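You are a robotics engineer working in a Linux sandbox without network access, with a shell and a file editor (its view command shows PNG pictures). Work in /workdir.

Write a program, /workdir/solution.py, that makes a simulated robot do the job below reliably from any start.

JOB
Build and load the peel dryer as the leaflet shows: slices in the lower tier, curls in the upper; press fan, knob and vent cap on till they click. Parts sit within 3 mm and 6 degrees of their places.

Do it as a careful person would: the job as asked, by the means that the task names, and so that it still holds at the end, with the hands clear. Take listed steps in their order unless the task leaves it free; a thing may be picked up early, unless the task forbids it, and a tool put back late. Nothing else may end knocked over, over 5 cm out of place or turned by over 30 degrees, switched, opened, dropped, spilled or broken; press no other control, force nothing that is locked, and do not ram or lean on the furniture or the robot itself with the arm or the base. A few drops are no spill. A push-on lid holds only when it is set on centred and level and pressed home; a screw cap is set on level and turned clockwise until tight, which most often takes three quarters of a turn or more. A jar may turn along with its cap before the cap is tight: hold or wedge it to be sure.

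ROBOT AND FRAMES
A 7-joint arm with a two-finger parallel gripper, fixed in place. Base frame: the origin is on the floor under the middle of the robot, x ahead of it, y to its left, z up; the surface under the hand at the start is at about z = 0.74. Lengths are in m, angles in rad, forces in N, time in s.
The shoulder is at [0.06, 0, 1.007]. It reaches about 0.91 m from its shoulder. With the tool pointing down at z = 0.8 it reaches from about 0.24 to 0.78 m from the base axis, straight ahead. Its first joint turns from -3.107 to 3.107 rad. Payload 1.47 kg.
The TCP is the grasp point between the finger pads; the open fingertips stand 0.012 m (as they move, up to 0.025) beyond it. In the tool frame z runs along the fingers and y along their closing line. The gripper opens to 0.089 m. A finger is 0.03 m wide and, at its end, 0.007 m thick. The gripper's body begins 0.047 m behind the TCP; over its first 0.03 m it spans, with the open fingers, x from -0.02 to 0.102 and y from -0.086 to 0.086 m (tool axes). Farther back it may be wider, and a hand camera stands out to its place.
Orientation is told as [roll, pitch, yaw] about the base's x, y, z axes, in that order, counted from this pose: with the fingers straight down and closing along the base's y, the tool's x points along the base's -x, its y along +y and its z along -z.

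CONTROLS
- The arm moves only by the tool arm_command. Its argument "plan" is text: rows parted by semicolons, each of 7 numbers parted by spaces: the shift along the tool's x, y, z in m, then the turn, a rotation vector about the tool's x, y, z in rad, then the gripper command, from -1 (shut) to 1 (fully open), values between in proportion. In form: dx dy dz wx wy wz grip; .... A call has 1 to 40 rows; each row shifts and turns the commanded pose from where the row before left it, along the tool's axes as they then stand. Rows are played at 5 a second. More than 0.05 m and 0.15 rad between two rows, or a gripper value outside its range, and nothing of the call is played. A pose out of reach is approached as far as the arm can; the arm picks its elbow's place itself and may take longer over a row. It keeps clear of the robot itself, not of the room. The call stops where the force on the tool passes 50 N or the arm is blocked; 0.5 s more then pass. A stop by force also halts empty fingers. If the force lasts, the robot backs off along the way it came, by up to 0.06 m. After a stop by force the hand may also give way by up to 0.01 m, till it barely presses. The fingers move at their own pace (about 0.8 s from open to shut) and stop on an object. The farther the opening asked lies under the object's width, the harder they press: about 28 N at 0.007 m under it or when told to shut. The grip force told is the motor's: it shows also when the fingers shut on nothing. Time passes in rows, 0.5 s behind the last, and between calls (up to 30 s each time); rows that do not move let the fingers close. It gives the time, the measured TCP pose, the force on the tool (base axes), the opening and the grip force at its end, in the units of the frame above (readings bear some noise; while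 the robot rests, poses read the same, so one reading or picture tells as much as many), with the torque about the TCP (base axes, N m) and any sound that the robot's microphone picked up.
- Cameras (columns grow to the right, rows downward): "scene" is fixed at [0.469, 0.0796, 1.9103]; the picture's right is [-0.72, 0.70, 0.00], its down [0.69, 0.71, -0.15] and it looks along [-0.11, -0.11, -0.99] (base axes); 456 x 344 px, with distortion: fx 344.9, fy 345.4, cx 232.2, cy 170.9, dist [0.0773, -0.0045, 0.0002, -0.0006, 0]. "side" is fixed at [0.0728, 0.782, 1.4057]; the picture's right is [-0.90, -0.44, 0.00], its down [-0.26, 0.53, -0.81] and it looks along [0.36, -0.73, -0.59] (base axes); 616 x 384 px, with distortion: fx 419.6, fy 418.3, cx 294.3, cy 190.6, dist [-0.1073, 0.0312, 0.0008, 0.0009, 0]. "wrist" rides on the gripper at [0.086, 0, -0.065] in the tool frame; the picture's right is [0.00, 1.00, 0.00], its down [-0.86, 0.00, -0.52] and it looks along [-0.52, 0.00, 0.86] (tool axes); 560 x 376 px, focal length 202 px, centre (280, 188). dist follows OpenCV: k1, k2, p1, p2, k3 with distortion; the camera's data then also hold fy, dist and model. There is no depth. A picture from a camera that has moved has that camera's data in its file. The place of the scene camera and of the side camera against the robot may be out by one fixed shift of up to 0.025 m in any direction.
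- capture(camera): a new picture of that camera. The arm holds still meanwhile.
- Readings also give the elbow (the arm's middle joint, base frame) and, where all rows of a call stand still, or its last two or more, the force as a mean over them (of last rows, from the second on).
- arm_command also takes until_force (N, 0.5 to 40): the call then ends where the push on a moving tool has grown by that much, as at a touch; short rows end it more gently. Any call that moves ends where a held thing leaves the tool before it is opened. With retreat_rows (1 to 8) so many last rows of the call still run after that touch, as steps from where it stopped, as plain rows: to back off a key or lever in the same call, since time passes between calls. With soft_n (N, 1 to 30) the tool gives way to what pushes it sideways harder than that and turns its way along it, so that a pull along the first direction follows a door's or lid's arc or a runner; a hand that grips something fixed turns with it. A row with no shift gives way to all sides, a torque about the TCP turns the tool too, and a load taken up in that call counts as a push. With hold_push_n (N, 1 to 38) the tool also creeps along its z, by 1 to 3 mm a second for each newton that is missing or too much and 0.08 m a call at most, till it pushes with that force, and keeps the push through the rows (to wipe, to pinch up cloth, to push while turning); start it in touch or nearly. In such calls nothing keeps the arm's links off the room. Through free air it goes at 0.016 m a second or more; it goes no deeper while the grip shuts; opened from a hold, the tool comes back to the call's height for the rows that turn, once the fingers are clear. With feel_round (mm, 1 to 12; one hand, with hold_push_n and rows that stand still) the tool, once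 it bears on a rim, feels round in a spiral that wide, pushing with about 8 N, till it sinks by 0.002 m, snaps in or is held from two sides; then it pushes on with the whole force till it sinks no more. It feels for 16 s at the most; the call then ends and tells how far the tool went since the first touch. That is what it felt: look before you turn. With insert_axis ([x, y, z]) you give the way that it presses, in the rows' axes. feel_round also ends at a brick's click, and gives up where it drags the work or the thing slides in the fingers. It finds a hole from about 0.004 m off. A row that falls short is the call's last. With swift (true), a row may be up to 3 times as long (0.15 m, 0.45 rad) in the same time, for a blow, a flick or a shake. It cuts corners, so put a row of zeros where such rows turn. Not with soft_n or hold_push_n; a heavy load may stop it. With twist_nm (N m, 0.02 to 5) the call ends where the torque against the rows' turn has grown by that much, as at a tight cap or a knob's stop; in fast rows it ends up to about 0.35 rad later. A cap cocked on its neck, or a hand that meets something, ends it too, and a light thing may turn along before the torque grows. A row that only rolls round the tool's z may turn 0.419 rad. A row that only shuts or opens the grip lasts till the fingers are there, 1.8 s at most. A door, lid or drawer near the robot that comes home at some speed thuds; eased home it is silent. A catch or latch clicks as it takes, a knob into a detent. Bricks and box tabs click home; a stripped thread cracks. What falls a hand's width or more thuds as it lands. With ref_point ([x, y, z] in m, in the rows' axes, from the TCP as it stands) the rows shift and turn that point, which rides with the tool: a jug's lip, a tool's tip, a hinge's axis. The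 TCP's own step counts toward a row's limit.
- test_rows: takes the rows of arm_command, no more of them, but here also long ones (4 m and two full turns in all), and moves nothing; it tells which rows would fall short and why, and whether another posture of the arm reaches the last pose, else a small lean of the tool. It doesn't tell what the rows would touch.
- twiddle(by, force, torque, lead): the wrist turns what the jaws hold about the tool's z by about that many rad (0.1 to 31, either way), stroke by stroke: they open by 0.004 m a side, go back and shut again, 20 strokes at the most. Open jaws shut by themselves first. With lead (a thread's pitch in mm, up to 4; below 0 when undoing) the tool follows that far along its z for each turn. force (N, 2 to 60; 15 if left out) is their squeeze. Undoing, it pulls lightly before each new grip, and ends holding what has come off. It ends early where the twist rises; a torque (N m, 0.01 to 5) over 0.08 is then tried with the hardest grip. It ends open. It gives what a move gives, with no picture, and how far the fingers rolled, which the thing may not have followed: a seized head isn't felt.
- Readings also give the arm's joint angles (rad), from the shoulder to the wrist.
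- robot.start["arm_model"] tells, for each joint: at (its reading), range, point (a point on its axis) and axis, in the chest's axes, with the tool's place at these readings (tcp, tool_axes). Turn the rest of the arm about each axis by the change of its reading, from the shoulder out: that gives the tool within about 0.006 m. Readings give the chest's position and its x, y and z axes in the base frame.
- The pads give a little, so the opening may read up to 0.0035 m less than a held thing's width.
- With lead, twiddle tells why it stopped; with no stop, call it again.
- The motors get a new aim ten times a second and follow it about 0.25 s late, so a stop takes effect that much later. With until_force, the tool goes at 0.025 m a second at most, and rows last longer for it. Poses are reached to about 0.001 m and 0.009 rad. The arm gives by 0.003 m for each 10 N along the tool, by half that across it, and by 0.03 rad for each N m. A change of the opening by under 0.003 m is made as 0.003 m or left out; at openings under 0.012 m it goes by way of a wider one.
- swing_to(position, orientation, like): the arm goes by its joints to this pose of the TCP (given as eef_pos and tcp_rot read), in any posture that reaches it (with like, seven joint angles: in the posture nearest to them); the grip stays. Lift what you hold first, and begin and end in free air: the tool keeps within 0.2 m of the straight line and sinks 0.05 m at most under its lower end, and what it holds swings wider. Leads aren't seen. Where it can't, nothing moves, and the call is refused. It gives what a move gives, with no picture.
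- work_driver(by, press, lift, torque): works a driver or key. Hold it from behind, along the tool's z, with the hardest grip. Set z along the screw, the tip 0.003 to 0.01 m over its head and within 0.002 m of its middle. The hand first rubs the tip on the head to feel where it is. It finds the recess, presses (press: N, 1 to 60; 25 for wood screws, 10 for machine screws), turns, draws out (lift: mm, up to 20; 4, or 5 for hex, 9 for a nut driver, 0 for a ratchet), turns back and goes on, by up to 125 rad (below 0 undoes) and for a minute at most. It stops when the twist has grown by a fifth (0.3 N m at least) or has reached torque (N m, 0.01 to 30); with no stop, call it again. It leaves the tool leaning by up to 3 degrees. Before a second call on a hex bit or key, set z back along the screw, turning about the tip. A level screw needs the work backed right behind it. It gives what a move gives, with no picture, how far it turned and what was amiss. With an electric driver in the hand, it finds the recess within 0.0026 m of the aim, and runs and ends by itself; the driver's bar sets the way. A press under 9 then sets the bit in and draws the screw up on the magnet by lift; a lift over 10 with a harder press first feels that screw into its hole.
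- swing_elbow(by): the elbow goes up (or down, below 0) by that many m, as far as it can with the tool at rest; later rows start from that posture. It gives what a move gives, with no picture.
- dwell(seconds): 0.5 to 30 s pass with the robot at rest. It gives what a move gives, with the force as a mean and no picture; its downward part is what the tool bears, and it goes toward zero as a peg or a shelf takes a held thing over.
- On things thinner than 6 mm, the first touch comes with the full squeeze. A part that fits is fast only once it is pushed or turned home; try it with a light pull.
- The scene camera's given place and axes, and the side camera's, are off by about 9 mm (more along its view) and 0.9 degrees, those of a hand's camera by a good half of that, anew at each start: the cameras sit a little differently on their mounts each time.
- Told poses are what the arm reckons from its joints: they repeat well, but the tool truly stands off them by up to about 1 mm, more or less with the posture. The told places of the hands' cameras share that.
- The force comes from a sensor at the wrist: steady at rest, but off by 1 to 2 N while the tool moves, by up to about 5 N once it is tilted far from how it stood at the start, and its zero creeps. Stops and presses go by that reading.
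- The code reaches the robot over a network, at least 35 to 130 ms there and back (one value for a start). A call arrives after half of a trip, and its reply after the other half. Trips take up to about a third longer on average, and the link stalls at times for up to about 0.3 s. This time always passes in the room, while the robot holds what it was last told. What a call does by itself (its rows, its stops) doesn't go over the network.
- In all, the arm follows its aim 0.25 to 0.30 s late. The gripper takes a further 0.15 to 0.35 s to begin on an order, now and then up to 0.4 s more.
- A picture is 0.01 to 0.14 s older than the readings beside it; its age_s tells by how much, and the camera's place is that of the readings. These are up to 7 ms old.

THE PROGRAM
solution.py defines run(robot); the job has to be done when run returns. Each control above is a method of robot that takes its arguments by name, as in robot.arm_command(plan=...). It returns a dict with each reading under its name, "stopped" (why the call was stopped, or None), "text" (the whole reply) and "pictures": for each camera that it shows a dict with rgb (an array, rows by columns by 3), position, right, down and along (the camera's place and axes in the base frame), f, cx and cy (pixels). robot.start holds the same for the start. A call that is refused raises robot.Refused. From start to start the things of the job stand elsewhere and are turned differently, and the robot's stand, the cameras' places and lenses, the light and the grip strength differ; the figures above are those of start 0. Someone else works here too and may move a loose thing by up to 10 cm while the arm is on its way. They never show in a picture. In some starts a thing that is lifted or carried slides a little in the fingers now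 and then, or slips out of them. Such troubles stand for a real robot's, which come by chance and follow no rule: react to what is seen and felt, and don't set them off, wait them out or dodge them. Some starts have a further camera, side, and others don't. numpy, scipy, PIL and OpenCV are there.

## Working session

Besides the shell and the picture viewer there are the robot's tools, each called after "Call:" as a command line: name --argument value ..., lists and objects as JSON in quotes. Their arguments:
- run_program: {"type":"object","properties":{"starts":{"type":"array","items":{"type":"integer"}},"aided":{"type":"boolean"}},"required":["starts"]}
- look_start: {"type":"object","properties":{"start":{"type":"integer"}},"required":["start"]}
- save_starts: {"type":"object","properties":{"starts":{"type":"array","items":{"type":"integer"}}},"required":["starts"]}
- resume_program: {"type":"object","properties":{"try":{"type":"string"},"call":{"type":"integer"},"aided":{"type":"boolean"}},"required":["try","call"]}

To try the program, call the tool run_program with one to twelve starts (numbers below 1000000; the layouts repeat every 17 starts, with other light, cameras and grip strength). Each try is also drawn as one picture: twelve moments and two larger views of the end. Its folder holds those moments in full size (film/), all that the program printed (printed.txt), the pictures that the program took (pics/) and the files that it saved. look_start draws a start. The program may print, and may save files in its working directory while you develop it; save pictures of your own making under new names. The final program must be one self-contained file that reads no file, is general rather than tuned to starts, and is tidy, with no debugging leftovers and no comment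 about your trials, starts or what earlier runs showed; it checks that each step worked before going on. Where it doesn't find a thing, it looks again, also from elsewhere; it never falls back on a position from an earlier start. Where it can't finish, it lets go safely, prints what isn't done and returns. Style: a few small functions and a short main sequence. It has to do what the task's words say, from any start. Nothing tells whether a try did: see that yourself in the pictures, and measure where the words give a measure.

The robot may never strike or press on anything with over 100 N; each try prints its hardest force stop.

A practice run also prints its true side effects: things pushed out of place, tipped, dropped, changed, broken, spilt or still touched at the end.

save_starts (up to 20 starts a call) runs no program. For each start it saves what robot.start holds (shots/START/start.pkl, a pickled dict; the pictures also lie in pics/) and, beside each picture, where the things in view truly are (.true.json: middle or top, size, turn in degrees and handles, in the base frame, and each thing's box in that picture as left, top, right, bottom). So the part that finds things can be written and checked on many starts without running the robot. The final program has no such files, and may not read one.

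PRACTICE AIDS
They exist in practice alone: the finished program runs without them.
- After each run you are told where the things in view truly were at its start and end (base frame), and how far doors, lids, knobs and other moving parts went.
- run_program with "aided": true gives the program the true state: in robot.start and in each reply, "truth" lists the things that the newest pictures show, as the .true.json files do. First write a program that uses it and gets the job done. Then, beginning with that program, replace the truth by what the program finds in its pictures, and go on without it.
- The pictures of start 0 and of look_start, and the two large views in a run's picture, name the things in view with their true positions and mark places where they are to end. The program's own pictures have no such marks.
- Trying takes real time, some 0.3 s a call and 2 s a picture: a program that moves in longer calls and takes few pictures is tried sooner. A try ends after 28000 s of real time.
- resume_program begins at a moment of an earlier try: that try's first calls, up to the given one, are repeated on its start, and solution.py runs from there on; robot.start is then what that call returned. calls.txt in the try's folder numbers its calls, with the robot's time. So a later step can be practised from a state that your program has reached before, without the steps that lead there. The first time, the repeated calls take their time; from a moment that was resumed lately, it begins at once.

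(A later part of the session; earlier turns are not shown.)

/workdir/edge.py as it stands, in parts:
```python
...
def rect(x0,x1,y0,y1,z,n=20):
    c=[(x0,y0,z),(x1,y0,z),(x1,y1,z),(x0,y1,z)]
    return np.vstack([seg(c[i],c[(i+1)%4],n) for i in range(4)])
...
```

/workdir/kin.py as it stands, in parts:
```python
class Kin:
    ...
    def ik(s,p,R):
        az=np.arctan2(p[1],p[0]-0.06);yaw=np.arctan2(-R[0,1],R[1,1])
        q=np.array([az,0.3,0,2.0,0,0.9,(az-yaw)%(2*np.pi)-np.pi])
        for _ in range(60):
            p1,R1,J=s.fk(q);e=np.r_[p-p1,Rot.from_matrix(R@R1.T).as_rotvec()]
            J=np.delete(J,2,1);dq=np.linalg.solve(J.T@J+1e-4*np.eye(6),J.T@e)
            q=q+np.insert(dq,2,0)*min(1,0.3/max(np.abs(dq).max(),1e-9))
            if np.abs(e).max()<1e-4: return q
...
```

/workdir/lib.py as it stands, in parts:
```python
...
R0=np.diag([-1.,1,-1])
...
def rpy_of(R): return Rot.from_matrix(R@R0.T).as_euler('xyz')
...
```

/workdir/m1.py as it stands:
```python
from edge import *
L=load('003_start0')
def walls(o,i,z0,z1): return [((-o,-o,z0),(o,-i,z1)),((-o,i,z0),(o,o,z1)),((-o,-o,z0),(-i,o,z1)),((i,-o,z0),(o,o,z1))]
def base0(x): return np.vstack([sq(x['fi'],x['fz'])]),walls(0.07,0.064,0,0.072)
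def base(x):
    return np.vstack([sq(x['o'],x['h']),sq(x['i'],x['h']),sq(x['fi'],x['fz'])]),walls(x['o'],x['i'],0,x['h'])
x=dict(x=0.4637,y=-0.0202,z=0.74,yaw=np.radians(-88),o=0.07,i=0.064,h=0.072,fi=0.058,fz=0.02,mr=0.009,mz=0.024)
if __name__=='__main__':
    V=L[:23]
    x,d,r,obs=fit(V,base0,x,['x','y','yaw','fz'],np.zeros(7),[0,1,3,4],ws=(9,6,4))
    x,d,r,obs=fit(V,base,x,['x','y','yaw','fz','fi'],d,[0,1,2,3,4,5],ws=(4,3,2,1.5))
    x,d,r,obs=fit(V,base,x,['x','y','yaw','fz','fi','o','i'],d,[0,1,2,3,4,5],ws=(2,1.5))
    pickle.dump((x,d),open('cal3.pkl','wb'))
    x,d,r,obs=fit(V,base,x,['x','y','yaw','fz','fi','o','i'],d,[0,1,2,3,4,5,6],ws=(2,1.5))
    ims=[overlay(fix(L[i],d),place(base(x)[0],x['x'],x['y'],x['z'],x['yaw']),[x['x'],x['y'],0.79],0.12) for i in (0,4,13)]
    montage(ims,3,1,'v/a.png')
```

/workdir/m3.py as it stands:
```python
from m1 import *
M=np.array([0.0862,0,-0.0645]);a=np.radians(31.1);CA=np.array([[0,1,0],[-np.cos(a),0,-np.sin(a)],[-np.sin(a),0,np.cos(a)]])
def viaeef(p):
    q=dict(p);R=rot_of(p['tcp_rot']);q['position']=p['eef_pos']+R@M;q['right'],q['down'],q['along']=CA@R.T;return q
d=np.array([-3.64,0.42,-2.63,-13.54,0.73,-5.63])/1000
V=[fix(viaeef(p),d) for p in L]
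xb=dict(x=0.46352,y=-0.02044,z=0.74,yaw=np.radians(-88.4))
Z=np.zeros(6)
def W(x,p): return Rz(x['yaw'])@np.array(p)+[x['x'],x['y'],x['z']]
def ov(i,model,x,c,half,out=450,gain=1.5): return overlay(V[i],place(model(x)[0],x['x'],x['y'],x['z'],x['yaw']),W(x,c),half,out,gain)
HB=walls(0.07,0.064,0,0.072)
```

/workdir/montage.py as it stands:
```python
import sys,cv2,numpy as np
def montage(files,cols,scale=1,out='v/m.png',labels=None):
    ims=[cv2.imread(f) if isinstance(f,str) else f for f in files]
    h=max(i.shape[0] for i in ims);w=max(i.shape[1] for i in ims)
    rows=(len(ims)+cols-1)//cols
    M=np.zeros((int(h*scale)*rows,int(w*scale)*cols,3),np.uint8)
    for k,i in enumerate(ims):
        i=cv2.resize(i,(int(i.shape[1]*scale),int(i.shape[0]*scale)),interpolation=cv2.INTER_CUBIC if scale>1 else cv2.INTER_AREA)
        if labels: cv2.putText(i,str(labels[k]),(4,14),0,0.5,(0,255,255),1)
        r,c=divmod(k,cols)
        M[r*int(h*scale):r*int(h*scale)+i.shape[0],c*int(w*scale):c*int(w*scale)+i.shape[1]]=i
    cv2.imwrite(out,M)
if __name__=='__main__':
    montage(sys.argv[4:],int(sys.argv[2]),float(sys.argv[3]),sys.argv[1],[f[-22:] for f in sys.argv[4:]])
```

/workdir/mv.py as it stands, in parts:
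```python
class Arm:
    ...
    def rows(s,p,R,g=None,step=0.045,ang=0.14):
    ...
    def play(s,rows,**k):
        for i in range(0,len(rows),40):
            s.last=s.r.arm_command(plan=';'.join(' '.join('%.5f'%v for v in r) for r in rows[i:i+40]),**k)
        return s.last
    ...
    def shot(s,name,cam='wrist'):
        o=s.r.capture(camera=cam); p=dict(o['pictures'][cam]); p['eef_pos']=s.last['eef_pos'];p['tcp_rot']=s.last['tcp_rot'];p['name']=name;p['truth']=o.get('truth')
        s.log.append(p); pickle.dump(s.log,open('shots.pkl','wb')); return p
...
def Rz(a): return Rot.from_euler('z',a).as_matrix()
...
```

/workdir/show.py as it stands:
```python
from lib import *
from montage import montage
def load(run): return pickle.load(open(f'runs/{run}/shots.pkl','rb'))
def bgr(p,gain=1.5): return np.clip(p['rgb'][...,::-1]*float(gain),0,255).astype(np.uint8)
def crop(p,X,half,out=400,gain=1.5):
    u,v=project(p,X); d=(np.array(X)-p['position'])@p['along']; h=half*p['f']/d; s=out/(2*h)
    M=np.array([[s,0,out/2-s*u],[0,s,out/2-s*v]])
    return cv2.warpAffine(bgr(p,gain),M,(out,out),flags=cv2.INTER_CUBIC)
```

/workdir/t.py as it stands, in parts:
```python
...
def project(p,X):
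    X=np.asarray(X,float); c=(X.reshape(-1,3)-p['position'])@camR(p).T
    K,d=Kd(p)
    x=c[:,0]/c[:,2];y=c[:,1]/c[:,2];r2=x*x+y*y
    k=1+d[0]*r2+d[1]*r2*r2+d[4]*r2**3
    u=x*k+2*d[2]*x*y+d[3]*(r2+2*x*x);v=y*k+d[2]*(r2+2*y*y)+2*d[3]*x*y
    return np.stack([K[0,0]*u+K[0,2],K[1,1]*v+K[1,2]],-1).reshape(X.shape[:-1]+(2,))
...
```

```bash
cd /workdir; head -c 4200 runs/004_start0/printed.txt
```

```text
swing [ 0.45 -0.03  0.98] 3.141592653589793 dt 3.5 err [0.2 0.  0. ] [-0.001 -0.005 -0.002] [-0.08 -0.27  0.    2.28 -0.    1.13 -0.08] [-0.08 -0.26  0.01  2.28  0.    1.13 -0.08]
time: 3.5
eef_pos: [0.4502, -0.03, 0.98]
tcp_rot: [0.001, -0.005, -3.14]
force: [0.2, -0.2, 0.0]
torque: [0.03, 0.03, -0.01]
opening: 0.089
grasp_force: 0.0
joint angles: [-0.082, -0.265, 0.007, 2.278, 0.0, 1.134, -0.079]
elbow: [0.0339, 0.0029, 1.3042]
chest position: [0.0001, -0.0001, 1.0068]
chest axes: [[1.0, 0.0, 0.0], [0.0, 1.0, 0.0], [0.0, 0.0, 1.0]]
[0.4501, -0.03, 0.9801] [0.0, -0.005, 3.14] 4.4
[0.4502, -0.03, 0.9801] [0.002, -0.005, 3.14] 5.2
[0.4502, -0.03, 0.9801] [0.0, -0.005, 3.14] 6.1
[0.4502, -0.03, 0.9801] [0.002, -0.005, 3.14] 7.0
[0.5304, -0.0299, 0.9802] [0.0, -0.005, 3.14] 8.1
[0.45, -0.0301, 0.9799] [0.0, 0.002, 3.139] 9.3
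[0.5303, -0.0296, 0.9793] [0.0, -0.004, 3.138] 10.4
[0.4501, -0.0299, 0.9801] [0.0, 0.001, 3.14] 11.7
[0.5307, -0.0295, 0.9801] [0.0, -0.004, 3.14] 12.7
[0.4487, -0.0302, 0.9789] [0.0, 0.003, 3.14] 13.8
taken ['stopped', 'text', 'taken', 'truth', 'pictures']
swing [ 0.4  -0.56  0.85] 2.0943951023931953 dt 3.0 err [0.6 0.2 0.2] [ 0.004  0.002 -0.002] [-1.03  0.75  0.    1.29  0.    1.1   0.02] [-1.01  0.75 -0.02  1.29  0.02  1.09  0.01]
1 0.089 0.1 18.5
0.5 0.0669 0.0 20.1
0.12 0.0499 0.1 21.5
-0.1 0.04 0.0 22.9
-0.42 0.0259 0.0 24.8
-0.64 0.016 0.1 25.9
-1 0.0 22.8 27.6
go [ 0.4   -0.56   0.772] err [-0.1 -0.4  0.9] rot [ 0.004  0.003 -0.002] None [0.0, 0.2, 0.1] []
time: 33.7
eef_pos: [0.4002, -0.5601, 0.7645]
tcp_rot: [-0.004, 0.002, 2.096]
force: [0.0, -0.1, 0.4]
torque: [0.02, -0.01, 0.01]
opening: 0.0
grasp_force: 22.7
joint angles: [-1.009, 0.874, -0.024, 1.342, 0.028, 0.925, 0.003]
elbow: [0.197, -0.2191, 1.1549]
joints allow a turn about the tool's z of: [3.491, -3.491]
chest position: [0.0001, -0.0001, 1.0068]
chest axes: [[1.0, 0.0, 0.0], [0.0, 1.0, 0.0], [0.0, 0.0, 1.0]]
stopped in row 22: the force on the tool changed by as much as was asked; the commanded pose now lies on the row's line, as far along as the tool got
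go [ 0.4  -0.56  0.8 ] err [ 0.4 -0.2  0.2] rot [ 0.     0.001 -0.   ] None [0.0, -0.1, -0.4] []
swing [ 0.2  -0.45  0.85] 1.5707963267948966 dt 1.8 err [-0.3 -0.1  0.2] [-0.    -0.001 -0.   ] [-1.27  0.17  0.    2.2  -0.    0.78  0.3 ] [-1.22  0.17 -0.05  2.2   0.01  0.78  0.29]
yaw 90 h 1 [0.2404, -0.45, 0.7643] [0.1, 0.1, 0.0] stopped in row 35: the force on the tool changed by as much as was asked; the commanded pose now lies on the row's line, as far along as the tool got
yaw 90 h 3 [0.2382, -0.4499, 0.762] [-0.9, 0.3, -0.3] stopped in row 19: the force on the tool changed by as much as was asked; the commanded pose now lies on the row's line, as far along as the tool got
yaw 90 h 6 [0.2385, -0.4502, 0.7585] [-0.8, 0.1, -0.4] stopped in row 21: the force on the tool changed by as much as was asked; the commanded pose now lies on the row's line, as far along as the tool got
yaw 90 h 10 [0.2321, -0.45, 0.7556] [-1.0, 0.1, 0.0] stopped in row 9: the force on the tool changed by as much as was asked; the commanded pose now lies on the row's line, as far along as the tool got
yaw 90 h 15 [0.2318, -0.4499, 0.7499] [-1.1, -0.2, -0.1] stopped in row 22: the force on the tool changed by as much as was asked; the commanded pose now lies on the row's line, as far along as the tool got
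yaw 90 h 20 [0.2318, -0.4499, 0.7451] [-1.2, 0.0, -0.1] stopped in row 22: the force on the tool changed by as much as was asked; the commanded pose now lies on the row's line, as far along as the tool got
yaw 90 h 25 [0.2322, -0.4501, 0.7397] [-0.8, -0.2, -0.1] stopped in row 22: the force on the tool changed by as much as was asked; the commanded pose now lies on the row's line, as far along as the tool got
yaw 90 h 30 [0.2318, -0.4502, 0.7346] [-0.9, 0.1, -0.4] stopped in row 22: the force on the tool changed by as much as was asked; the commanded pose now lies on the row's line, as far along as the tool got
yaw 90 h 36 [0.2319, -0.4496, 0.7294] [-0.4, 0.0, -0.1] stopped in row 21: the force on the tool changed by as much as was asked; the commanded pose now lies on the row's line, as far along as the t
```

```bash
cd /workdir; grep "yaw 90 h 42" runs/004_start0/printed.txt | cut -c1-80
python3 - <<'E'
from show import *
L=load('002_start0')
A=np.array([0.6587,-0.2237,0.752]);B=np.array([0.6855,0.1893,0.752]);C=np.array([0.8098,-0.2392,1.0036])
u=B-A;v=C-A
def rectify(p,s=4):
    a,b=np.meshgrid(np.linspace(1.02,-0.02,int(430*s)),np.linspace(1.02,-0.02,int(305*s)))
    uv=project(p,A+a[...,None]*u+b[...,None]*v).astype(np.float32)
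    return cv2.remap(p['rgb'][...,::-1].astype(np.float32),uv[...,0],uv[...,1],cv2.INTER_CUBIC)
R=[rectify(p,8) for p in L[5:9]]
out=[]
for ref,others,(x0,y0) in ((2,(1,3),(760,1030)),(1,(0,2),(2020,1030))):
    T=R[ref][y0:y0+640,x0:x0+640];acc=T.copy()
    for k in others:
        Wm=np.array([[1,0,x0],[0,1,y0],[0,0,1]],np.float32)
        _,Wm=cv2.findTransformECC(T.mean(2),R[k].mean(2),Wm,cv2.MOTION_HOMOGRAPHY,(3,100,1e-6),None,15)
        acc+=cv2.warpPerspective(R[k],Wm,(640,640),flags=cv2.INTER_CUBIC|cv2.WARP_INVERSE_MAP)
    out.append(np.clip(acc/3*1.9,0,255).astype(np.uint8))
montage(out,2,1.5,'v/a.png')
E
```

```text
yaw 90 h 42 [0.2305, -0.4505, 0.7228] [-0.6, 0.0, -0.2] stopped in row 18: the f
```

View /workdir/v/a.png

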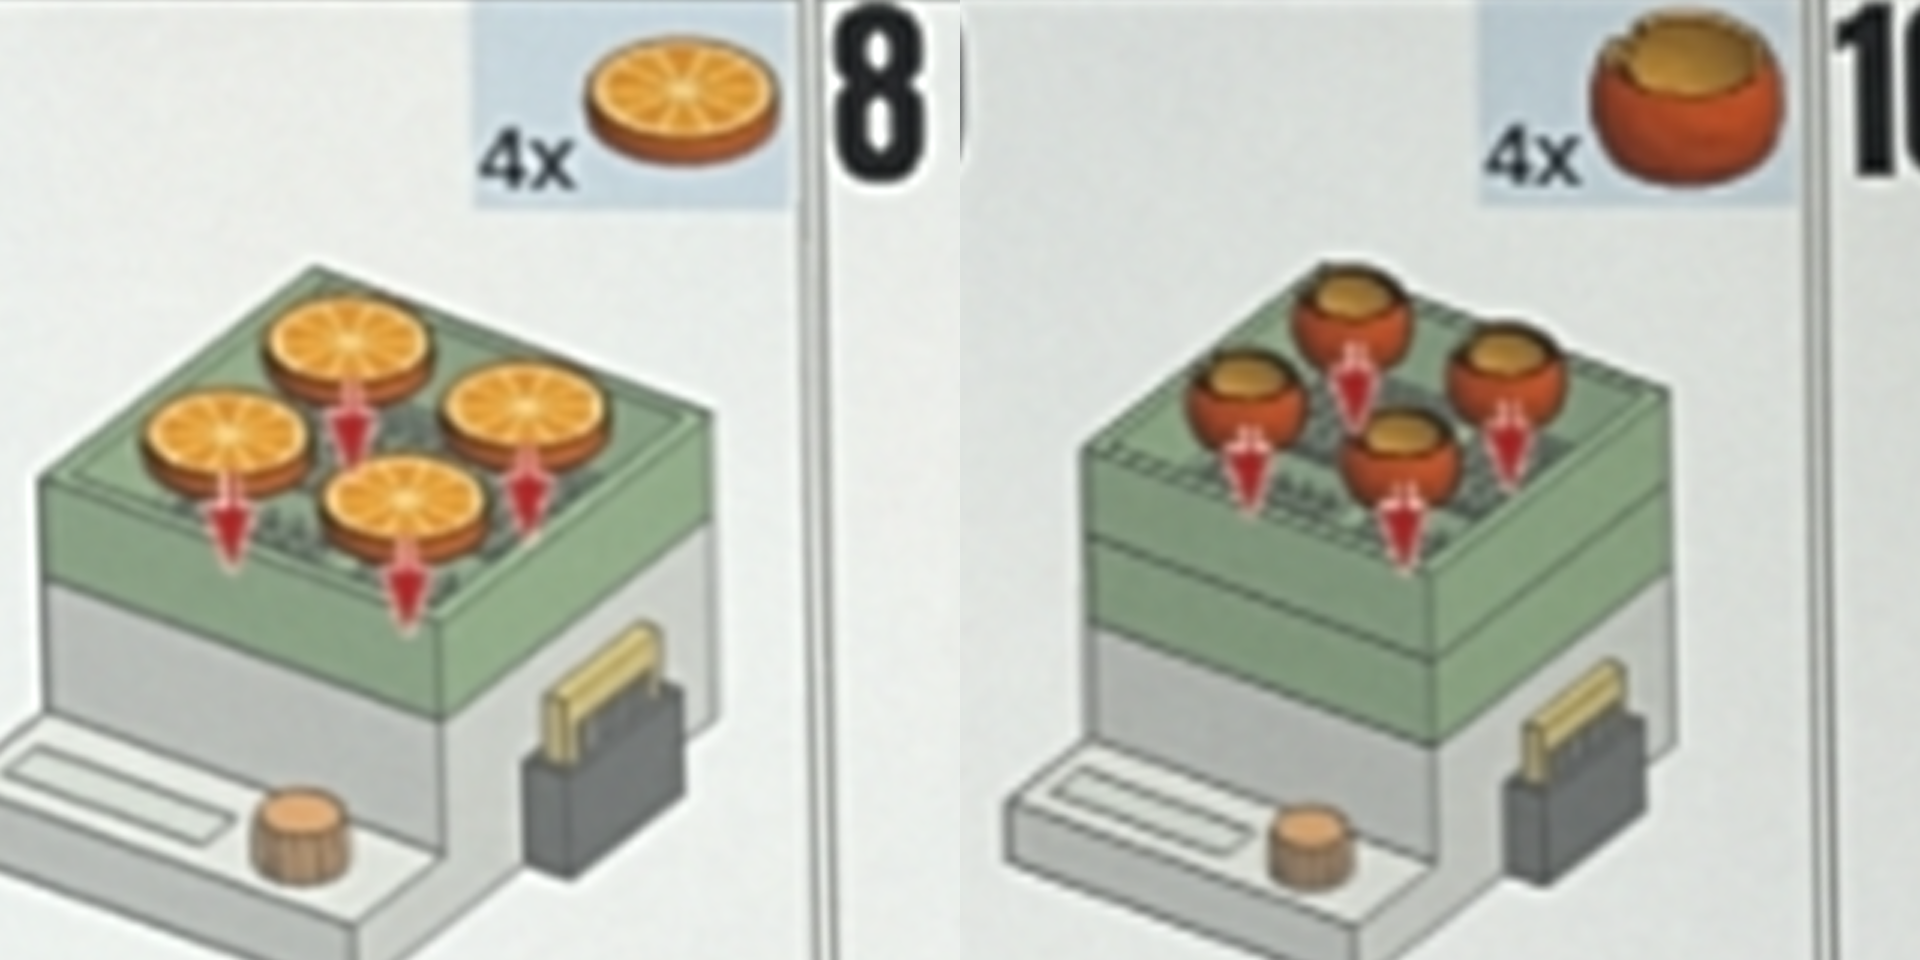

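```bash
cd /workdir; cat lib.py mv.py kin.py > solution.py; cat >> solution.py <<'E'
def tip(w): return 0.012+np.sqrt(0.055**2-(w/2-0.009)**2)-0.042
def run(robot):
    a=Arm(robot);K=Kin(robot.start);D=np.radians;B=np.array([0.46352,-0.02044,0.74]);by=D(-88.4)
    def rep(tag,o):
        extra=[l for l in o['text'].split('\n') if l.split(':')[0] not in ('time','eef_pos','tcp_rot','force','torque','opening','grasp_force','joint angles','elbow','chest position','chest axes') and not l.startswith('joints')]
        print(' ',tag,o['eef_pos'],o['force'],o['opening'],o['grasp_force'],[e[:110] for e in extra],[k for k in o if k not in robot.start])
    def sw(p,yaw,tilt=0.):
        R=Rz(yaw)@Rot.from_euler('y',tilt).as_matrix()@R0;p=np.array(p,float);q=K.ik(p,R)
        a.last=a.r.swing_to(position=list(map(float,p)),orientation=list(map(float,rpy_of(R))),like=list(map(float,q)));a.p=p;a.R=R
    def mv(p,step=0.03): return a.play(a.rows(p,a.R,None,step))
    def grip(w):
        a.g=max(-1,w/0.0445-1);return a.play([np.r_[np.zeros(6),a.g]]*2)
    def down(d,f,step=0.001):
        o=a.play([np.r_[a.R.T@[0,0,-step],0,0,0,a.g]]*int(d/step),until_force=f);a.p[2]=o['eef_pos'][2];return o
    def pick(name,c,ztip,yaw,w,ask,e=0.,tilt=0.):
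        print(name);u=np.array([np.cos(yaw),np.sin(yaw),0]);c=np.array([c[0],c[1],ztip])
        p=c+e*u+tip(w)*np.array([np.sin(tilt)*u[0],np.sin(tilt)*u[1],np.cos(tilt)])
        if tilt==0:
            sw(p+[0,0,0.07]+0.07*u*(np.hypot(*(p+0.07*u)[:2])<0.72),yaw,tilt);a.shot(name+'_top')
        sw(p+[0,0,0.05],yaw,tilt);grip(w+0.016);a.shot(name+'_pre')
        mv(p,0.015);rep('grip',grip(ask));a.shot(name+'_grip');mv(p+[0,0,0.04],0.01);a.shot(name+'_lift');mv([p[0]*0.9,p[1]*0.9,0.96]) if tilt else mv([p[0],p[1],0.96])
        return a.R.T@(c-p)
    def over(name,off,loc,yaw,h,tilt=0.):
        R=Rz(yaw)@Rot.from_euler('y',tilt).as_matrix()@R0;p=B+Rz(by)@np.array(loc)-R@off
        sw([p[0],p[1],0.97],yaw,tilt);a.shot(name+'_high');mv(p+[0,0,h]);a.shot(name+'_over');return p
    def leave(name,w):
        rep('open',grip(w));mv(a.p+[0,0,0.05],0.02);a.shot(name+'_done');mv([a.p[0],a.p[1],0.98])
    off=pick('filter',(0.568,-0.431),0.802-0.010,D(180),0.008,0)
    p=over('filter',off,(0.078,0,0.072),by+D(270),0.03);mv(p+[0,0,0.02]);rep('down',down(0.019,3));leave('filter',0.014)
    off=pick('knob',(0.54007,-0.21522),0.748+0.004,D(180),0.026,0)
    p=over('knob',off,(0.038,-0.097,0.024+0.004),by+D(90)+np.pi,0.03);mv(p+[0,0,0.016])
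    for f in (3,5,10,10,10): rep('down',down(0.016,f,0.0005))
    leave('knob',0.04)
    off=pick('fan',(0.6757,-0.33156),0.74+0.011,D(150),0.018,0)
    p=over('fan',off,(0,0,0.024+0.011),by+D(270),0.03);mv(p+[0,0,0.016])
    for f in (3,5,10,10,10): rep('down',down(0.016,f,0.0005))
    leave('fan',0.03)
    off=pick('guard',(0.35116,0.17477),0.748+0.005,D(-93.73+270),0.018,0)
    p=over('guard',off,(0,0,0.072+0.005),by+D(270),0.02);mv(p+[0,0,0.004]);rep('down',down(0.04,3));leave('guard',0.03)
    off=pick('tier',(0.52054,0.16368),0.748+0.017,D(-93.66+270),0.016,0)
    p=over('tier',off,(0,0,0.072+0.017),by+D(270),0.02);mv(p+[0,0,0.004]);rep('down',down(0.015,3,0.0005));leave('tier',0.03)
    zt=0.068
    for k,(y,q) in enumerate(((-0.186,45),(-0.266,135),(-0.346,225),(-0.426,315))):
        yaw=by+D(q+(180 if q<180 else 0));e=0.010*(1 if q<180 else -1)
        off=pick('slice',(0.363,y),0.756,D(180),0.05,0.047,e)
        p=over('slice',off,(0.0438*np.cos(D(q)),0.0438*np.sin(D(q)),zt+0.016),yaw,0.045);mv(p+[0,0,0.03]);rep('down',down(0.03,3));leave('slice',0.054)
    off=pick('tier',(0.362,0.344),0.748+0.017,D(-94+270),0.016,0)
    p=over('tier',off,(0,0,zt+0.04+0.017),by+D(270),0.02);mv(p+[0,0,0.004]);rep('down',down(0.015,3,0.0005));leave('tier',0.03)
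    zt=0.104
    for c,gap,q in (((0.425,-0.196),179,45),((0.296,-0.288),296,135),((0.497,-0.335),136,225),((0.432,-0.415),128,315)):
        yaw=by+D(q+(180 if q<180 else 0));e=0.007*(1 if q<180 else -1)
        off=pick('curl',c,0.753,D(gap if 60<gap<240 else gap-180),0.04,0.036,e)
        p=over('curl',off,(0.0438*np.cos(D(q)),0.0438*np.sin(D(q)),zt+0.016),yaw,0.045);mv(p+[0,0,0.03]);rep('down',down(0.03,3));leave('curl',0.045)
    off=pick('lid',(0.52973,0.3764),0.748+0.012,D(7.98+180),0.032,0)
    p=over('lid',off,(0,0,zt+0.04+0.012),by+D(270),0.02);mv(p+[0,0,0.004]);rep('down',down(0.015,3,0.0005));leave('lid',0.045)
    off=pick('cap',(0.736,-0.41),0.74+0.0115,D(150),0.038,0,0,D(20))
    p=over('cap',off,(0,0,zt+0.036+0.022+0.0115),by+D(270),0.02,D(20));mv(p+[0,0,0.004])
    for f in (3,5,10,10,10): rep('down',down(0.016,f,0.0005))
    leave('cap',0.05)
E
```

```text
(no output)
```

Call:
run_program --starts '[0]' --aided true

```text
start 0: the program ran to its end; ended at 469 s after 346 calls; force stops 0; side effects: none; picture: runs/005_start0/film.png
truly, at the start (base frame, m): peel dryer base middle [0.44, -0.029, 0.776], turned -88.0 degrees; air filter middle [0.568, -0.431, 0.775], turned -90.0 degrees; fan guard middle [0.351, 0.175, 0.756], turned -94.0 degrees; drying tier middle [0.362, 0.344, 0.768], turned -94.0 degrees; mandarin slice middle [0.363, -0.186, 0.759], turned -90.0 degrees; mandarin slice middle [0.363, -0.266, 0.759], turned -90.0 degrees; mandarin slice middle [0.363, -0.346, 0.759], turned -90.0 degrees; mandarin slice middle [0.363, -0.426, 0.759], turned -90.0 degrees; drying tier middle [0.521, 0.164, 0.768], turned -94.0 degrees; peel curl middle [0.425, -0.196, 0.759], turned -1.0 degrees; peel curl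 middle [0.296, -0.288, 0.759], turned 116.0 degrees; peel curl middle [0.497, -0.335, 0.759], turned -44.0 degrees; peel curl middle [0.432, -0.415, 0.759], turned -52.0 degrees; dryer lid middle [0.53, 0.376, 0.759], turned 8.0 degrees; fan middle [0.676, -0.332, 0.75], turned 19.0 degrees; vent cap middle [0.736, -0.41, 0.75], turned 69.0 degrees
truly, at the end (base frame, m): peel dryer base middle [0.44, -0.029, 0.776], turned -88.0 degrees; air filter middle [0.466, -0.099, 0.802], turned -89.0 degrees; fan guard middle [0.465, -0.021, 0.796], turned -88.0 degrees; drying tier middle [0.466, -0.02, 0.863], turned -88.0 degrees; mandarin slice middle [0.497, -0.05, 0.821], turned -133.0 degrees; mandarin slice middle [0.494, 0.012, 0.821], turned -43.0 degrees; mandarin slice middle [0.433, 0.009, 0.818], turned -132.0 degrees; mandarin slice middle [0.363, -0.425, 0.759], turned -90.0 degrees; drying tier middle [0.466, -0.02, 0.829], turned -88.0 degrees; peel curl middle [0.498, -0.052, 0.861], turned -44.0 degrees; peel curl middle [0.494, 0.01, 0.861], turned -133.0 degrees; peel curl middle [0.433, 0.008, 0.858], turned -44.0 degrees; peel curl middle [0.434, -0.052, 0.858], turned 46.0 degrees; dryer lid middle [0.465, -0.021, 0.891], turned 1.0 degrees; fan middle [0.464, -0.021, 0.776], turned 51.0 degrees; vent cap middle [0.464, -0.021, 0.905], turned 101.0 degrees
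6] [0.3, 0.1, -0.2] 0.0381 5.8 ['mean force: [0.13, 0.11, -0.31]'] ['mean force', "joints allow a turn about the tool's z of"]
  down [0.4386, -0.0472, 0.8841] [0.1, 0.1, -0.6] 0.0381 5.9 [] ["joints allow a turn about the tool's z of"]
  open [0.4385, -0.0472, 0.884] [-0.1, 0.0, -0.4] 0.0448 0.1 ['mean force: [0.05, 0.14, -0.47]'] ['mean force', "joints allow a turn about the tool's z of"]
lid
  grip [0.5301, 0.3761, 0.7845] [0.0, 0.2, 0.1] 0.032 27.9 ['mean force: [0.06, 0.26, -0.57]'] ['mean force', "joints allow a turn about the tool's z of"]
  down [0.4638, -0.0205, 0.9188] [-0.1, 0.0, -1.8] 0.032 28.3 ['stopped in row 15: the force on the tool changed by as much as was asked; the commanded pose now lies on the r'] ["joints allow a turn about the tool's z of", 'stopped in row 15']
  open [0.4639, -0.0204, 0.919] [-0.1, 0.2, -0.7] 0.0451 0.0 ['mean force: [-0.05, 0.29, -1.04]'] ['mean force', "joints allow a turn about the tool's z of"]
cap
  grip [0.729, -0.406, 0.7735] [-0.8, -0.6, -0.3] 0.0378 28.0 ['mean force: [-0.76, -0.65, -0.22]'] ['mean force', "joints allow a turn about the tool's z of"]
  down [0.4549, -0.0204, 0.9296] [-1.0, -0.4, 0.3] 0.0378 28.5 ['stopped in row 25: the force on the tool changed by as much as was asked; the commanded pose now lies on the r'] ["joints allow a turn about the tool's z of", 'stopped in row 25']
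  down [0.455, -0.0204, 0.9295] [-1.5, 0.1, 0.9] 0.0378 27.3 ['stopped in row 7: the force on the tool changed by as much as was asked; the commanded pose now lies on the ro'] ["joints allow a turn about the tool's z of", 'stopped in row 7']
  down [0.4554, -0.0206, 0.9292] [-1.1, 0.0, 1.9] 0.0378 27.9 ['stopped in row 14: the force on the tool changed by as much as was asked; the commanded pose now lies on the r'] ["joints allow a turn about the tool's z of", 'stopped in row 14']
  down [0.4556, -0.0206, 0.9294] [-1.5, -0.2, 2.2] 0.0378 27.9 ['stopped in row 16: the force on the tool changed by as much as was asked; the commanded pose now lies on the r'] ["joints allow a turn about the tool's z of", 'stopped in row 16']
  down [0.4555, -0.0207, 0.9294] [-1.6, -0.2, 2.4] 0.0378 27.8 ['stopped in row 16: the force on the tool changed by as much as was asked; the commanded pose now lies on the r'] ["joints allow a turn about the tool's z of", 'stopped in row 16']
  open [0.4546, -0.0209, 0.9278] [-0.7, -0.3, -1.0] 0.0506 0.0 ['mean force: [-0.96, -0.25, 0.11]'] ['mean force', "joints allow a turn about the tool's z of"]
```

```bash
cd /workdir; sed 's/the force on the tool changed by as much as was asked.*/F/' runs/005_start0/printed.txt | head -60
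```

```text
filter
  grip [0.5682, -0.4305, 0.8168] [0.0, 0.0, 0.0] 0.008 28.1 ['mean force: [0.1, 0.19, -0.03]'] ['mean force', "joints allow a turn about the tool's z of"]
  down [0.466, -0.0986, 0.8443] [0.5, 0.2, 0.7] 0.008 28.2 ['stopped in row 15: F
  open [0.466, -0.0986, 0.8443] [-0.1, 0.1, 0.3] 0.0141 0.1 ['mean force: [0.06, 0.09, 0.16]'] ['mean force', "joints allow a turn about the tool's z of"]
knob
  grip [0.54, -0.215, 0.7768] [-0.3, -0.1, -0.2] 0.0275 27.8 ['mean force: [-0.12, 0.05, -0.18]'] ['mean force', "joints allow a turn about the tool's z of"]
  down [0.3677, -0.061, 0.7964] [-0.2, 0.2, 0.2] 0.0275 27.7 ['stopped in row 29: F
  down [0.3679, -0.061, 0.7964] [0.0, 0.1, 0.2] 0.0275 27.8 ['stopped in row 3: F
  down [0.3679, -0.0611, 0.7964] [-0.2, 0.0, 0.4] 0.0275 27.9 ['stopped in row 9: F
  down [0.368, -0.0611, 0.7963] [-0.1, 0.2, 0.5] 0.0275 28.2 ['stopped in row 9: F
  down [0.368, -0.0611, 0.7963] [-0.2, 0.0, 0.5] 0.0275 28.0 ['stopped in row 9: F
  open [0.368, -0.0611, 0.7963] [0.1, 0.1, -0.1] 0.0397 0.0 ['mean force: [-0.08, 0.07, 0.05]'] ['mean force', "joints allow a turn about the tool's z of"]
fan
  grip [0.6755, -0.3313, 0.7762] [-0.1, 0.1, 0.1] 0.0179 28.2 ['mean force: [-0.11, 0.1, 0.08]'] ['mean force', "joints allow a turn about the tool's z of"]
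  down [0.4632, -0.0206, 0.8011] [-0.3, 0.1, 0.2] 0.0179 27.9 ['stopped in row 32: F
  down [0.4635, -0.0207, 0.8011] [-0.3, 0.2, 0.3] 0.0179 28.6 ['stopped in row 5: F
  down [0.4635, -0.0207, 0.8011] [-0.2, 0.4, 0.6] 0.0179 27.8 ['stopped in row 9: F
  down [0.4635, -0.0207, 0.8011] [-0.3, 0.4, 0.9] 0.0179 27.8 ['stopped in row 9: F
  down [0.4635, -0.0207, 0.8011] [-0.5, 0.3, 0.6] 0.0179 28.2 ['stopped in row 9: F
  open [0.4635, -0.0207, 0.801] [-0.3, 0.2, -0.3] 0.0294 0.0 ['mean force: [-0.22, 0.18, -0.07]'] ['mean force', "joints allow a turn about the tool's z of"]
guard
  grip [0.3511, 0.1743, 0.778] [-0.1, 0.1, 0.0] 0.0179 27.9 ['mean force: [-0.18, 0.0, -0.04]'] ['mean force', "joints allow a turn about the tool's z of"]
  down [0.4642, -0.0207, 0.8182] [-0.5, 0.2, 0.2] 0.0179 28.3 ['stopped in row 32: F
  open [0.4643, -0.0208, 0.8182] [-0.5, 0.1, -0.2] 0.0294 0.0 ['mean force: [-0.35, 0.08, -0.13]'] ['mean force', "joints allow a turn about the tool's z of"]
tier
  grip [0.5204, 0.1635, 0.7898] [-0.3, 0.0, 0.1] 0.016 27.7 ['mean force: [-0.32, 0.05, 0.08]'] ['mean force', "joints allow a turn about the tool's z of"]
  down [0.4645, -0.0204, 0.8508] [-0.3, 0.0, 0.3] 0.016 28.0 ['stopped in row 19: F
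  open [0.4645, -0.0204, 0.8508] [-0.2, -0.1, 0.1] 0.0301 0.1 ['mean force: [-0.35, 0.03, 0.09]'] ['mean force', "joints allow a turn about the tool's z of"]
slice
  grip [0.3531, -0.1858, 0.7789] [-0.3, -0.1, -0.1] 0.0483 3.0 ['mean force: [-0.48, -0.04, 0.16]'] ['mean force', "joints allow a turn about the tool's z of"]
  down [0.4887, -0.0439, 0.8503] [-0.5, -0.2, 0.8] 0.0483 2.9 ['stopped in row 30: F
  open [0.4887, -0.044, 0.8503] [-0.3, 0.0, 0.2] 0.0541 0.0 ['mean force: [-0.46, -0.23, 0.37]'] ['mean force', "joints allow a turn about the tool's z of"]
slice
  grip [0.3535, -0.2662, 0.7791] [-0.6, -0.1, 0.6] 0.0483 3.6 ['mean force: [-0.51, -0.01, 0.37]'] ['mean force', "joints allow a turn about the tool's z of"]
  down [0.4871, 0.0043, 0.8502] [-0.2, 0.1, 1.0] 0.0483 3.0 ['stopped in row 30: F
  open [0.4871, 0.0043, 0.8502] [-0.3, 0.1, 0.2] 0.0541 0.1 ['mean force: [-0.26, 0.02, 0.26]'] ['mean force', "joints allow a turn about the tool's z of"]
slice
  grip [0.3726, -0.3463, 0.7795] [-0.5, 0.2, 0.5] 0.0483 2.6 ['mean force: [-0.37, 0.25, 0.22]'] ['mean force', "joints allow a turn about the tool's z of"]
  down [0.4393, 0.0026, 0.8484] [0.2, 0.5, 0.1] 0.0483 2.8 ['stopped in row 30: F
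  open [0.4395, 0.0027, 0.8484] [-0.4, 0.3, 0.1] 0.0541 0.1 ['mean force: [-0.27, 0.33, 0.15]'] ['mean force', "joints allow a turn about the tool's z of"]
slice
  grip [0.373, -0.4257, 0.7795] [0.2, 0.3, -0.1] 0.0474 0.8 ['mean force: [-0.08, 0.29, 0.24]'] ['mean force', "joints allow a turn about the tool's z of"]
  down [0.4403, -0.0446, 0.8486] [-0.1, 0.4, 0.4] 0.0467 0.0 ['stopped in row 30: F
  open [0.4403, -0.0447, 0.8486] [0.0, 0.4, 0.2] 0.0541 0.0 ['mean force: [0.01, 0.18, 0.19]'] ['mean force', "joints allow a turn about the tool's z of"]
tier
  grip [0.3621, 0.3442, 0.7902] [-0.1, 0.1, -0.2] 0.016 28.0 ['mean force: [-0.05, 0.05, -0.07]'] ['mean force', "joints allow a turn about the tool's z of"]
  down [0.4632, -0.0207, 0.8854] [0.0, 0.0, -0.1] 0.016 28.0 ['stopped in row 21: F
  open [0.4632, -0.0207, 0.8854] [0.1, 0.1, -0.4] 0.0301 0.1 ['mean force: [0.03, 0.08, -0.3]'] ['mean force', "joints allow a turn about the tool's z of"]
curl
  grip [0.4176, -0.1959, 0.7771] [0.3, 0.3, 0.2] 0.0384 5.1 ['mean force: [0.17, 0.21, -0.07]'] ['mean force', "joints allow a turn about the tool's z of"]
  down [0.4908, -0.046, 0.8848] [-0.3, 0.0, 1.8] 0.0384 5.5 [] ["joints allow a turn about the tool's z of"]
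  open [0.4907, -0.0462, 0.8843] [-0.4, -0.7, 1.5] 0.0448 0.0 ['mean force: [-0.46, -0.17, 1.87]'] ['mean force', "joints allow a turn about the tool's z of"]
curl
  grip [0.2931, -0.2818, 0.7769] [0.1, 0.3, -0.2] 0.0381 5.1 ['mean force: [0.1, 0.28, -0.22]'] ['mean force', "joints allow a turn about the tool's z of"]
  down [0.4893, 0.0065, 0.885] [0.2, 0.2, 1.0] 0.0384 6.1 [] ["joints allow a turn about the tool's z of"]
  open [0.489, 0.0064, 0.8844] [-1.0, 0.8, 1.2] 0.0448 0.1 ['mean force: [-0.72, 0.63, 1.43]'] ['mean force', "joints allow a turn about the tool's z of"]
curl
  grip [0.5016, -0.3398, 0.7767] [0.0, 0.2, -0.2] 0.0381 6.3 ['mean force: [0.05, 0.13, -0.1]'] ['mean force', "joints allow a turn about the tool's z of"]
  down [0.4368, 0.0047, 0.8838] [0.0, 0.3, -0.2] 0.0381 5.4 [] ["joints allow a turn about the tool's z of"]
  open [0.4369, 0.0047, 0.8838] [0.0, 0.2, -0.5] 0.0448 0.1 ['mean force: [0.06, 0.24, -0.36]'] ['mean force', "joints allow a turn about the tool's z of"]
```

```bash
cd /workdir; python3 - <<'E'
from show import *
L=load('005_start0')
print(' '.join(f"{i}:{p['name']}" for i,p in enumerate(L)))
n={}
for i,p in enumerate(L): n.setdefault(p['name'],[]).append(i)
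idx=[n[k][0] for k in ('filter_over','filter_done','knob_grip','knob_over','knob_done','fan_over','fan_done','guard_over','tier_high','tier_over','slice_over','slice_done')]
montage([bgr(L[i]) for i in idx],3,1.1,'v/a.png',[L[i]['name'] for i in idx])
E
```

```text
0:filter_top 1:filter_pre 2:filter_grip 3:filter_lift 4:filter_high 5:filter_over 6:filter_done 7:knob_top 8:knob_pre 9:knob_grip 10:knob_lift 11:knob_high 12:knob_over 13:knob_done 14:fan_top 15:fan_pre 16:fan_grip 17:fan_lift 18:fan_high 19:fan_over 20:fan_done 21:guard_top 22:guard_pre 23:guard_grip 24:guard_lift 25:guard_high 26:guard_over 27:guard_done 28:tier_top 29:tier_pre 30:tier_grip 31:tier_lift 32:tier_high 33:tier_over 34:tier_done 35:slice_top 36:slice_pre 37:slice_grip 38:slice_lift 39:slice_high 40:slice_over 41:slice_done 42:slice_top 43:slice_pre 44:slice_grip 45:slice_lift 46:slice_high 47:slice_over 48:slice_done 49:slice_top 50:slice_pre 51:slice_grip 52:slice_lift 53:slice_high 54:slice_over 55:slice_done 56:slice_top 57:slice_pre 58:slice_grip 59:slice_lift 60:slice_high 61:slice_over 62:slice_done 63:tier_top 64:tier_pre 65:tier_grip 66:tier_lift 67:tier_high 68:tier_over 69:tier_done 70:curl_top 71:curl_pre 72:curl_grip 73:curl_lift 74:curl_high 75:curl_over 76:curl_done 77:curl_top 78:curl_pre 79:curl_grip 80:curl_lift 81:curl_high 82:curl_over 83:curl_done 84:curl_top 85:curl_pre 86:curl_grip 87:curl_lift 88:curl_high 89:curl_over 90:curl_done 91:curl_top 92:curl_pre 93:curl_grip 94:curl_lift 95:curl_high 96:curl_over 97:curl_done 98:lid_top 99:lid_pre 100:lid_grip 101:lid_lift 102:lid_high 103:lid_over 104:lid_done 105:cap_pre 106:cap_grip 107:cap_lift 108:cap_high 109:cap_over 110:cap_done
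```

View /workdir/v/a.png

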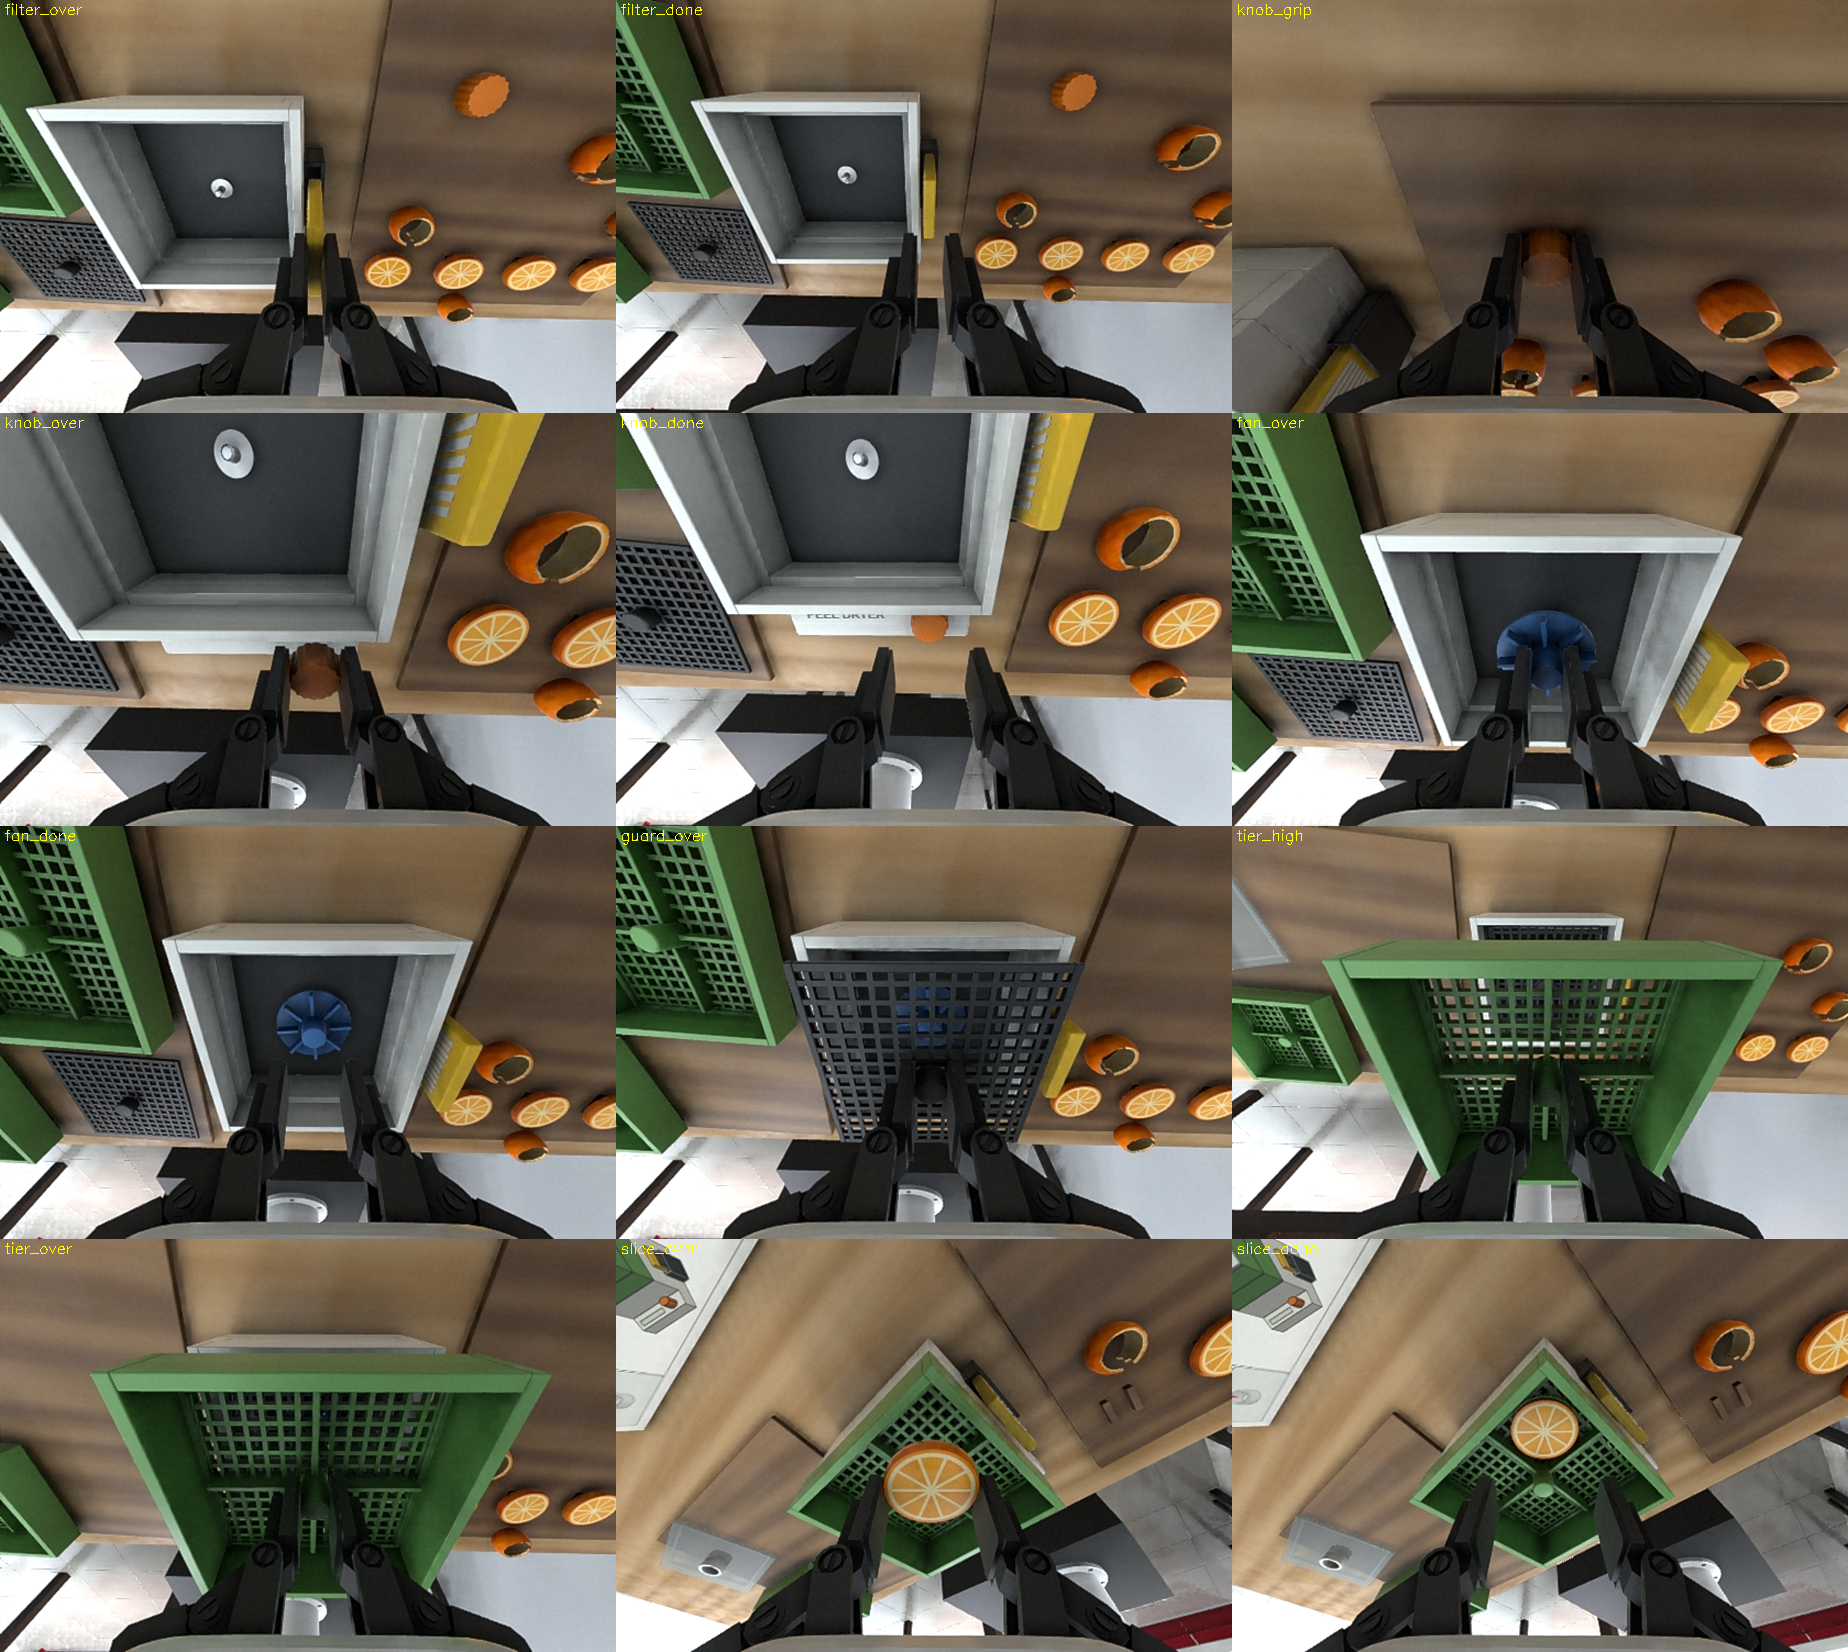

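```bash
cd /workdir
cat > m5.py <<'E'
from m3 import *
def loadv(run,d=d):
    return [fix(viaeef(p),d) for p in load(run)]
E
python3 - <<'E'
from m5 import *
import m3
V=loadv('005_start0');m3.V[:]=V
def pocket(x): return np.vstack([rect(0.07,0.086,-0.029,0.029,0.036),rect(0.073,0.083,-0.026,0.026,0.036)]),[]
ims=[ov(i,pocket,xb,(0.078,0,0.045),0.04,gain=3) for i in (5,6,13,19)]
ims+=[crop(V[i],V[i]['eef_pos']-np.array([0.01,0,0.02]),0.05,450,2) for i in (51,58,59)]+[crop(V[110],[0.464,-0.02,0.9],0.04,450)]
montage(ims,4,1,'v/a.png')
for i in (41,48,55,62,69): print([(t['name'][:5],t['centre'],t['tilt']) for t in V[i]['truth'] if t['name'] in ('drying tier','air filter')])
E
```

```text
[('air f', [0.466, -0.099, 0.802], 1), ('dryin', [0.362, 0.344, 0.768], 0), ('dryin', [0.465, -0.021, 0.829], 3)]
[('air f', [0.466, -0.099, 0.802], 1), ('dryin', [0.362, 0.344, 0.768], 0), ('dryin', [0.465, -0.021, 0.829], 3)]
[('air f', [0.466, -0.099, 0.802], 1), ('dryin', [0.362, 0.344, 0.768], 0), ('dryin', [0.465, -0.021, 0.829], 3)]
[('air f', [0.466, -0.099, 0.802], 1), ('dryin', [0.362, 0.344, 0.768], 0), ('dryin', [0.466, -0.021, 0.829], 3)]
[('air f', [0.466, -0.099, 0.802], 1), ('dryin', [0.463, -0.021, 0.863], 3), ('dryin', [0.465, -0.021, 0.829], 3)]
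```

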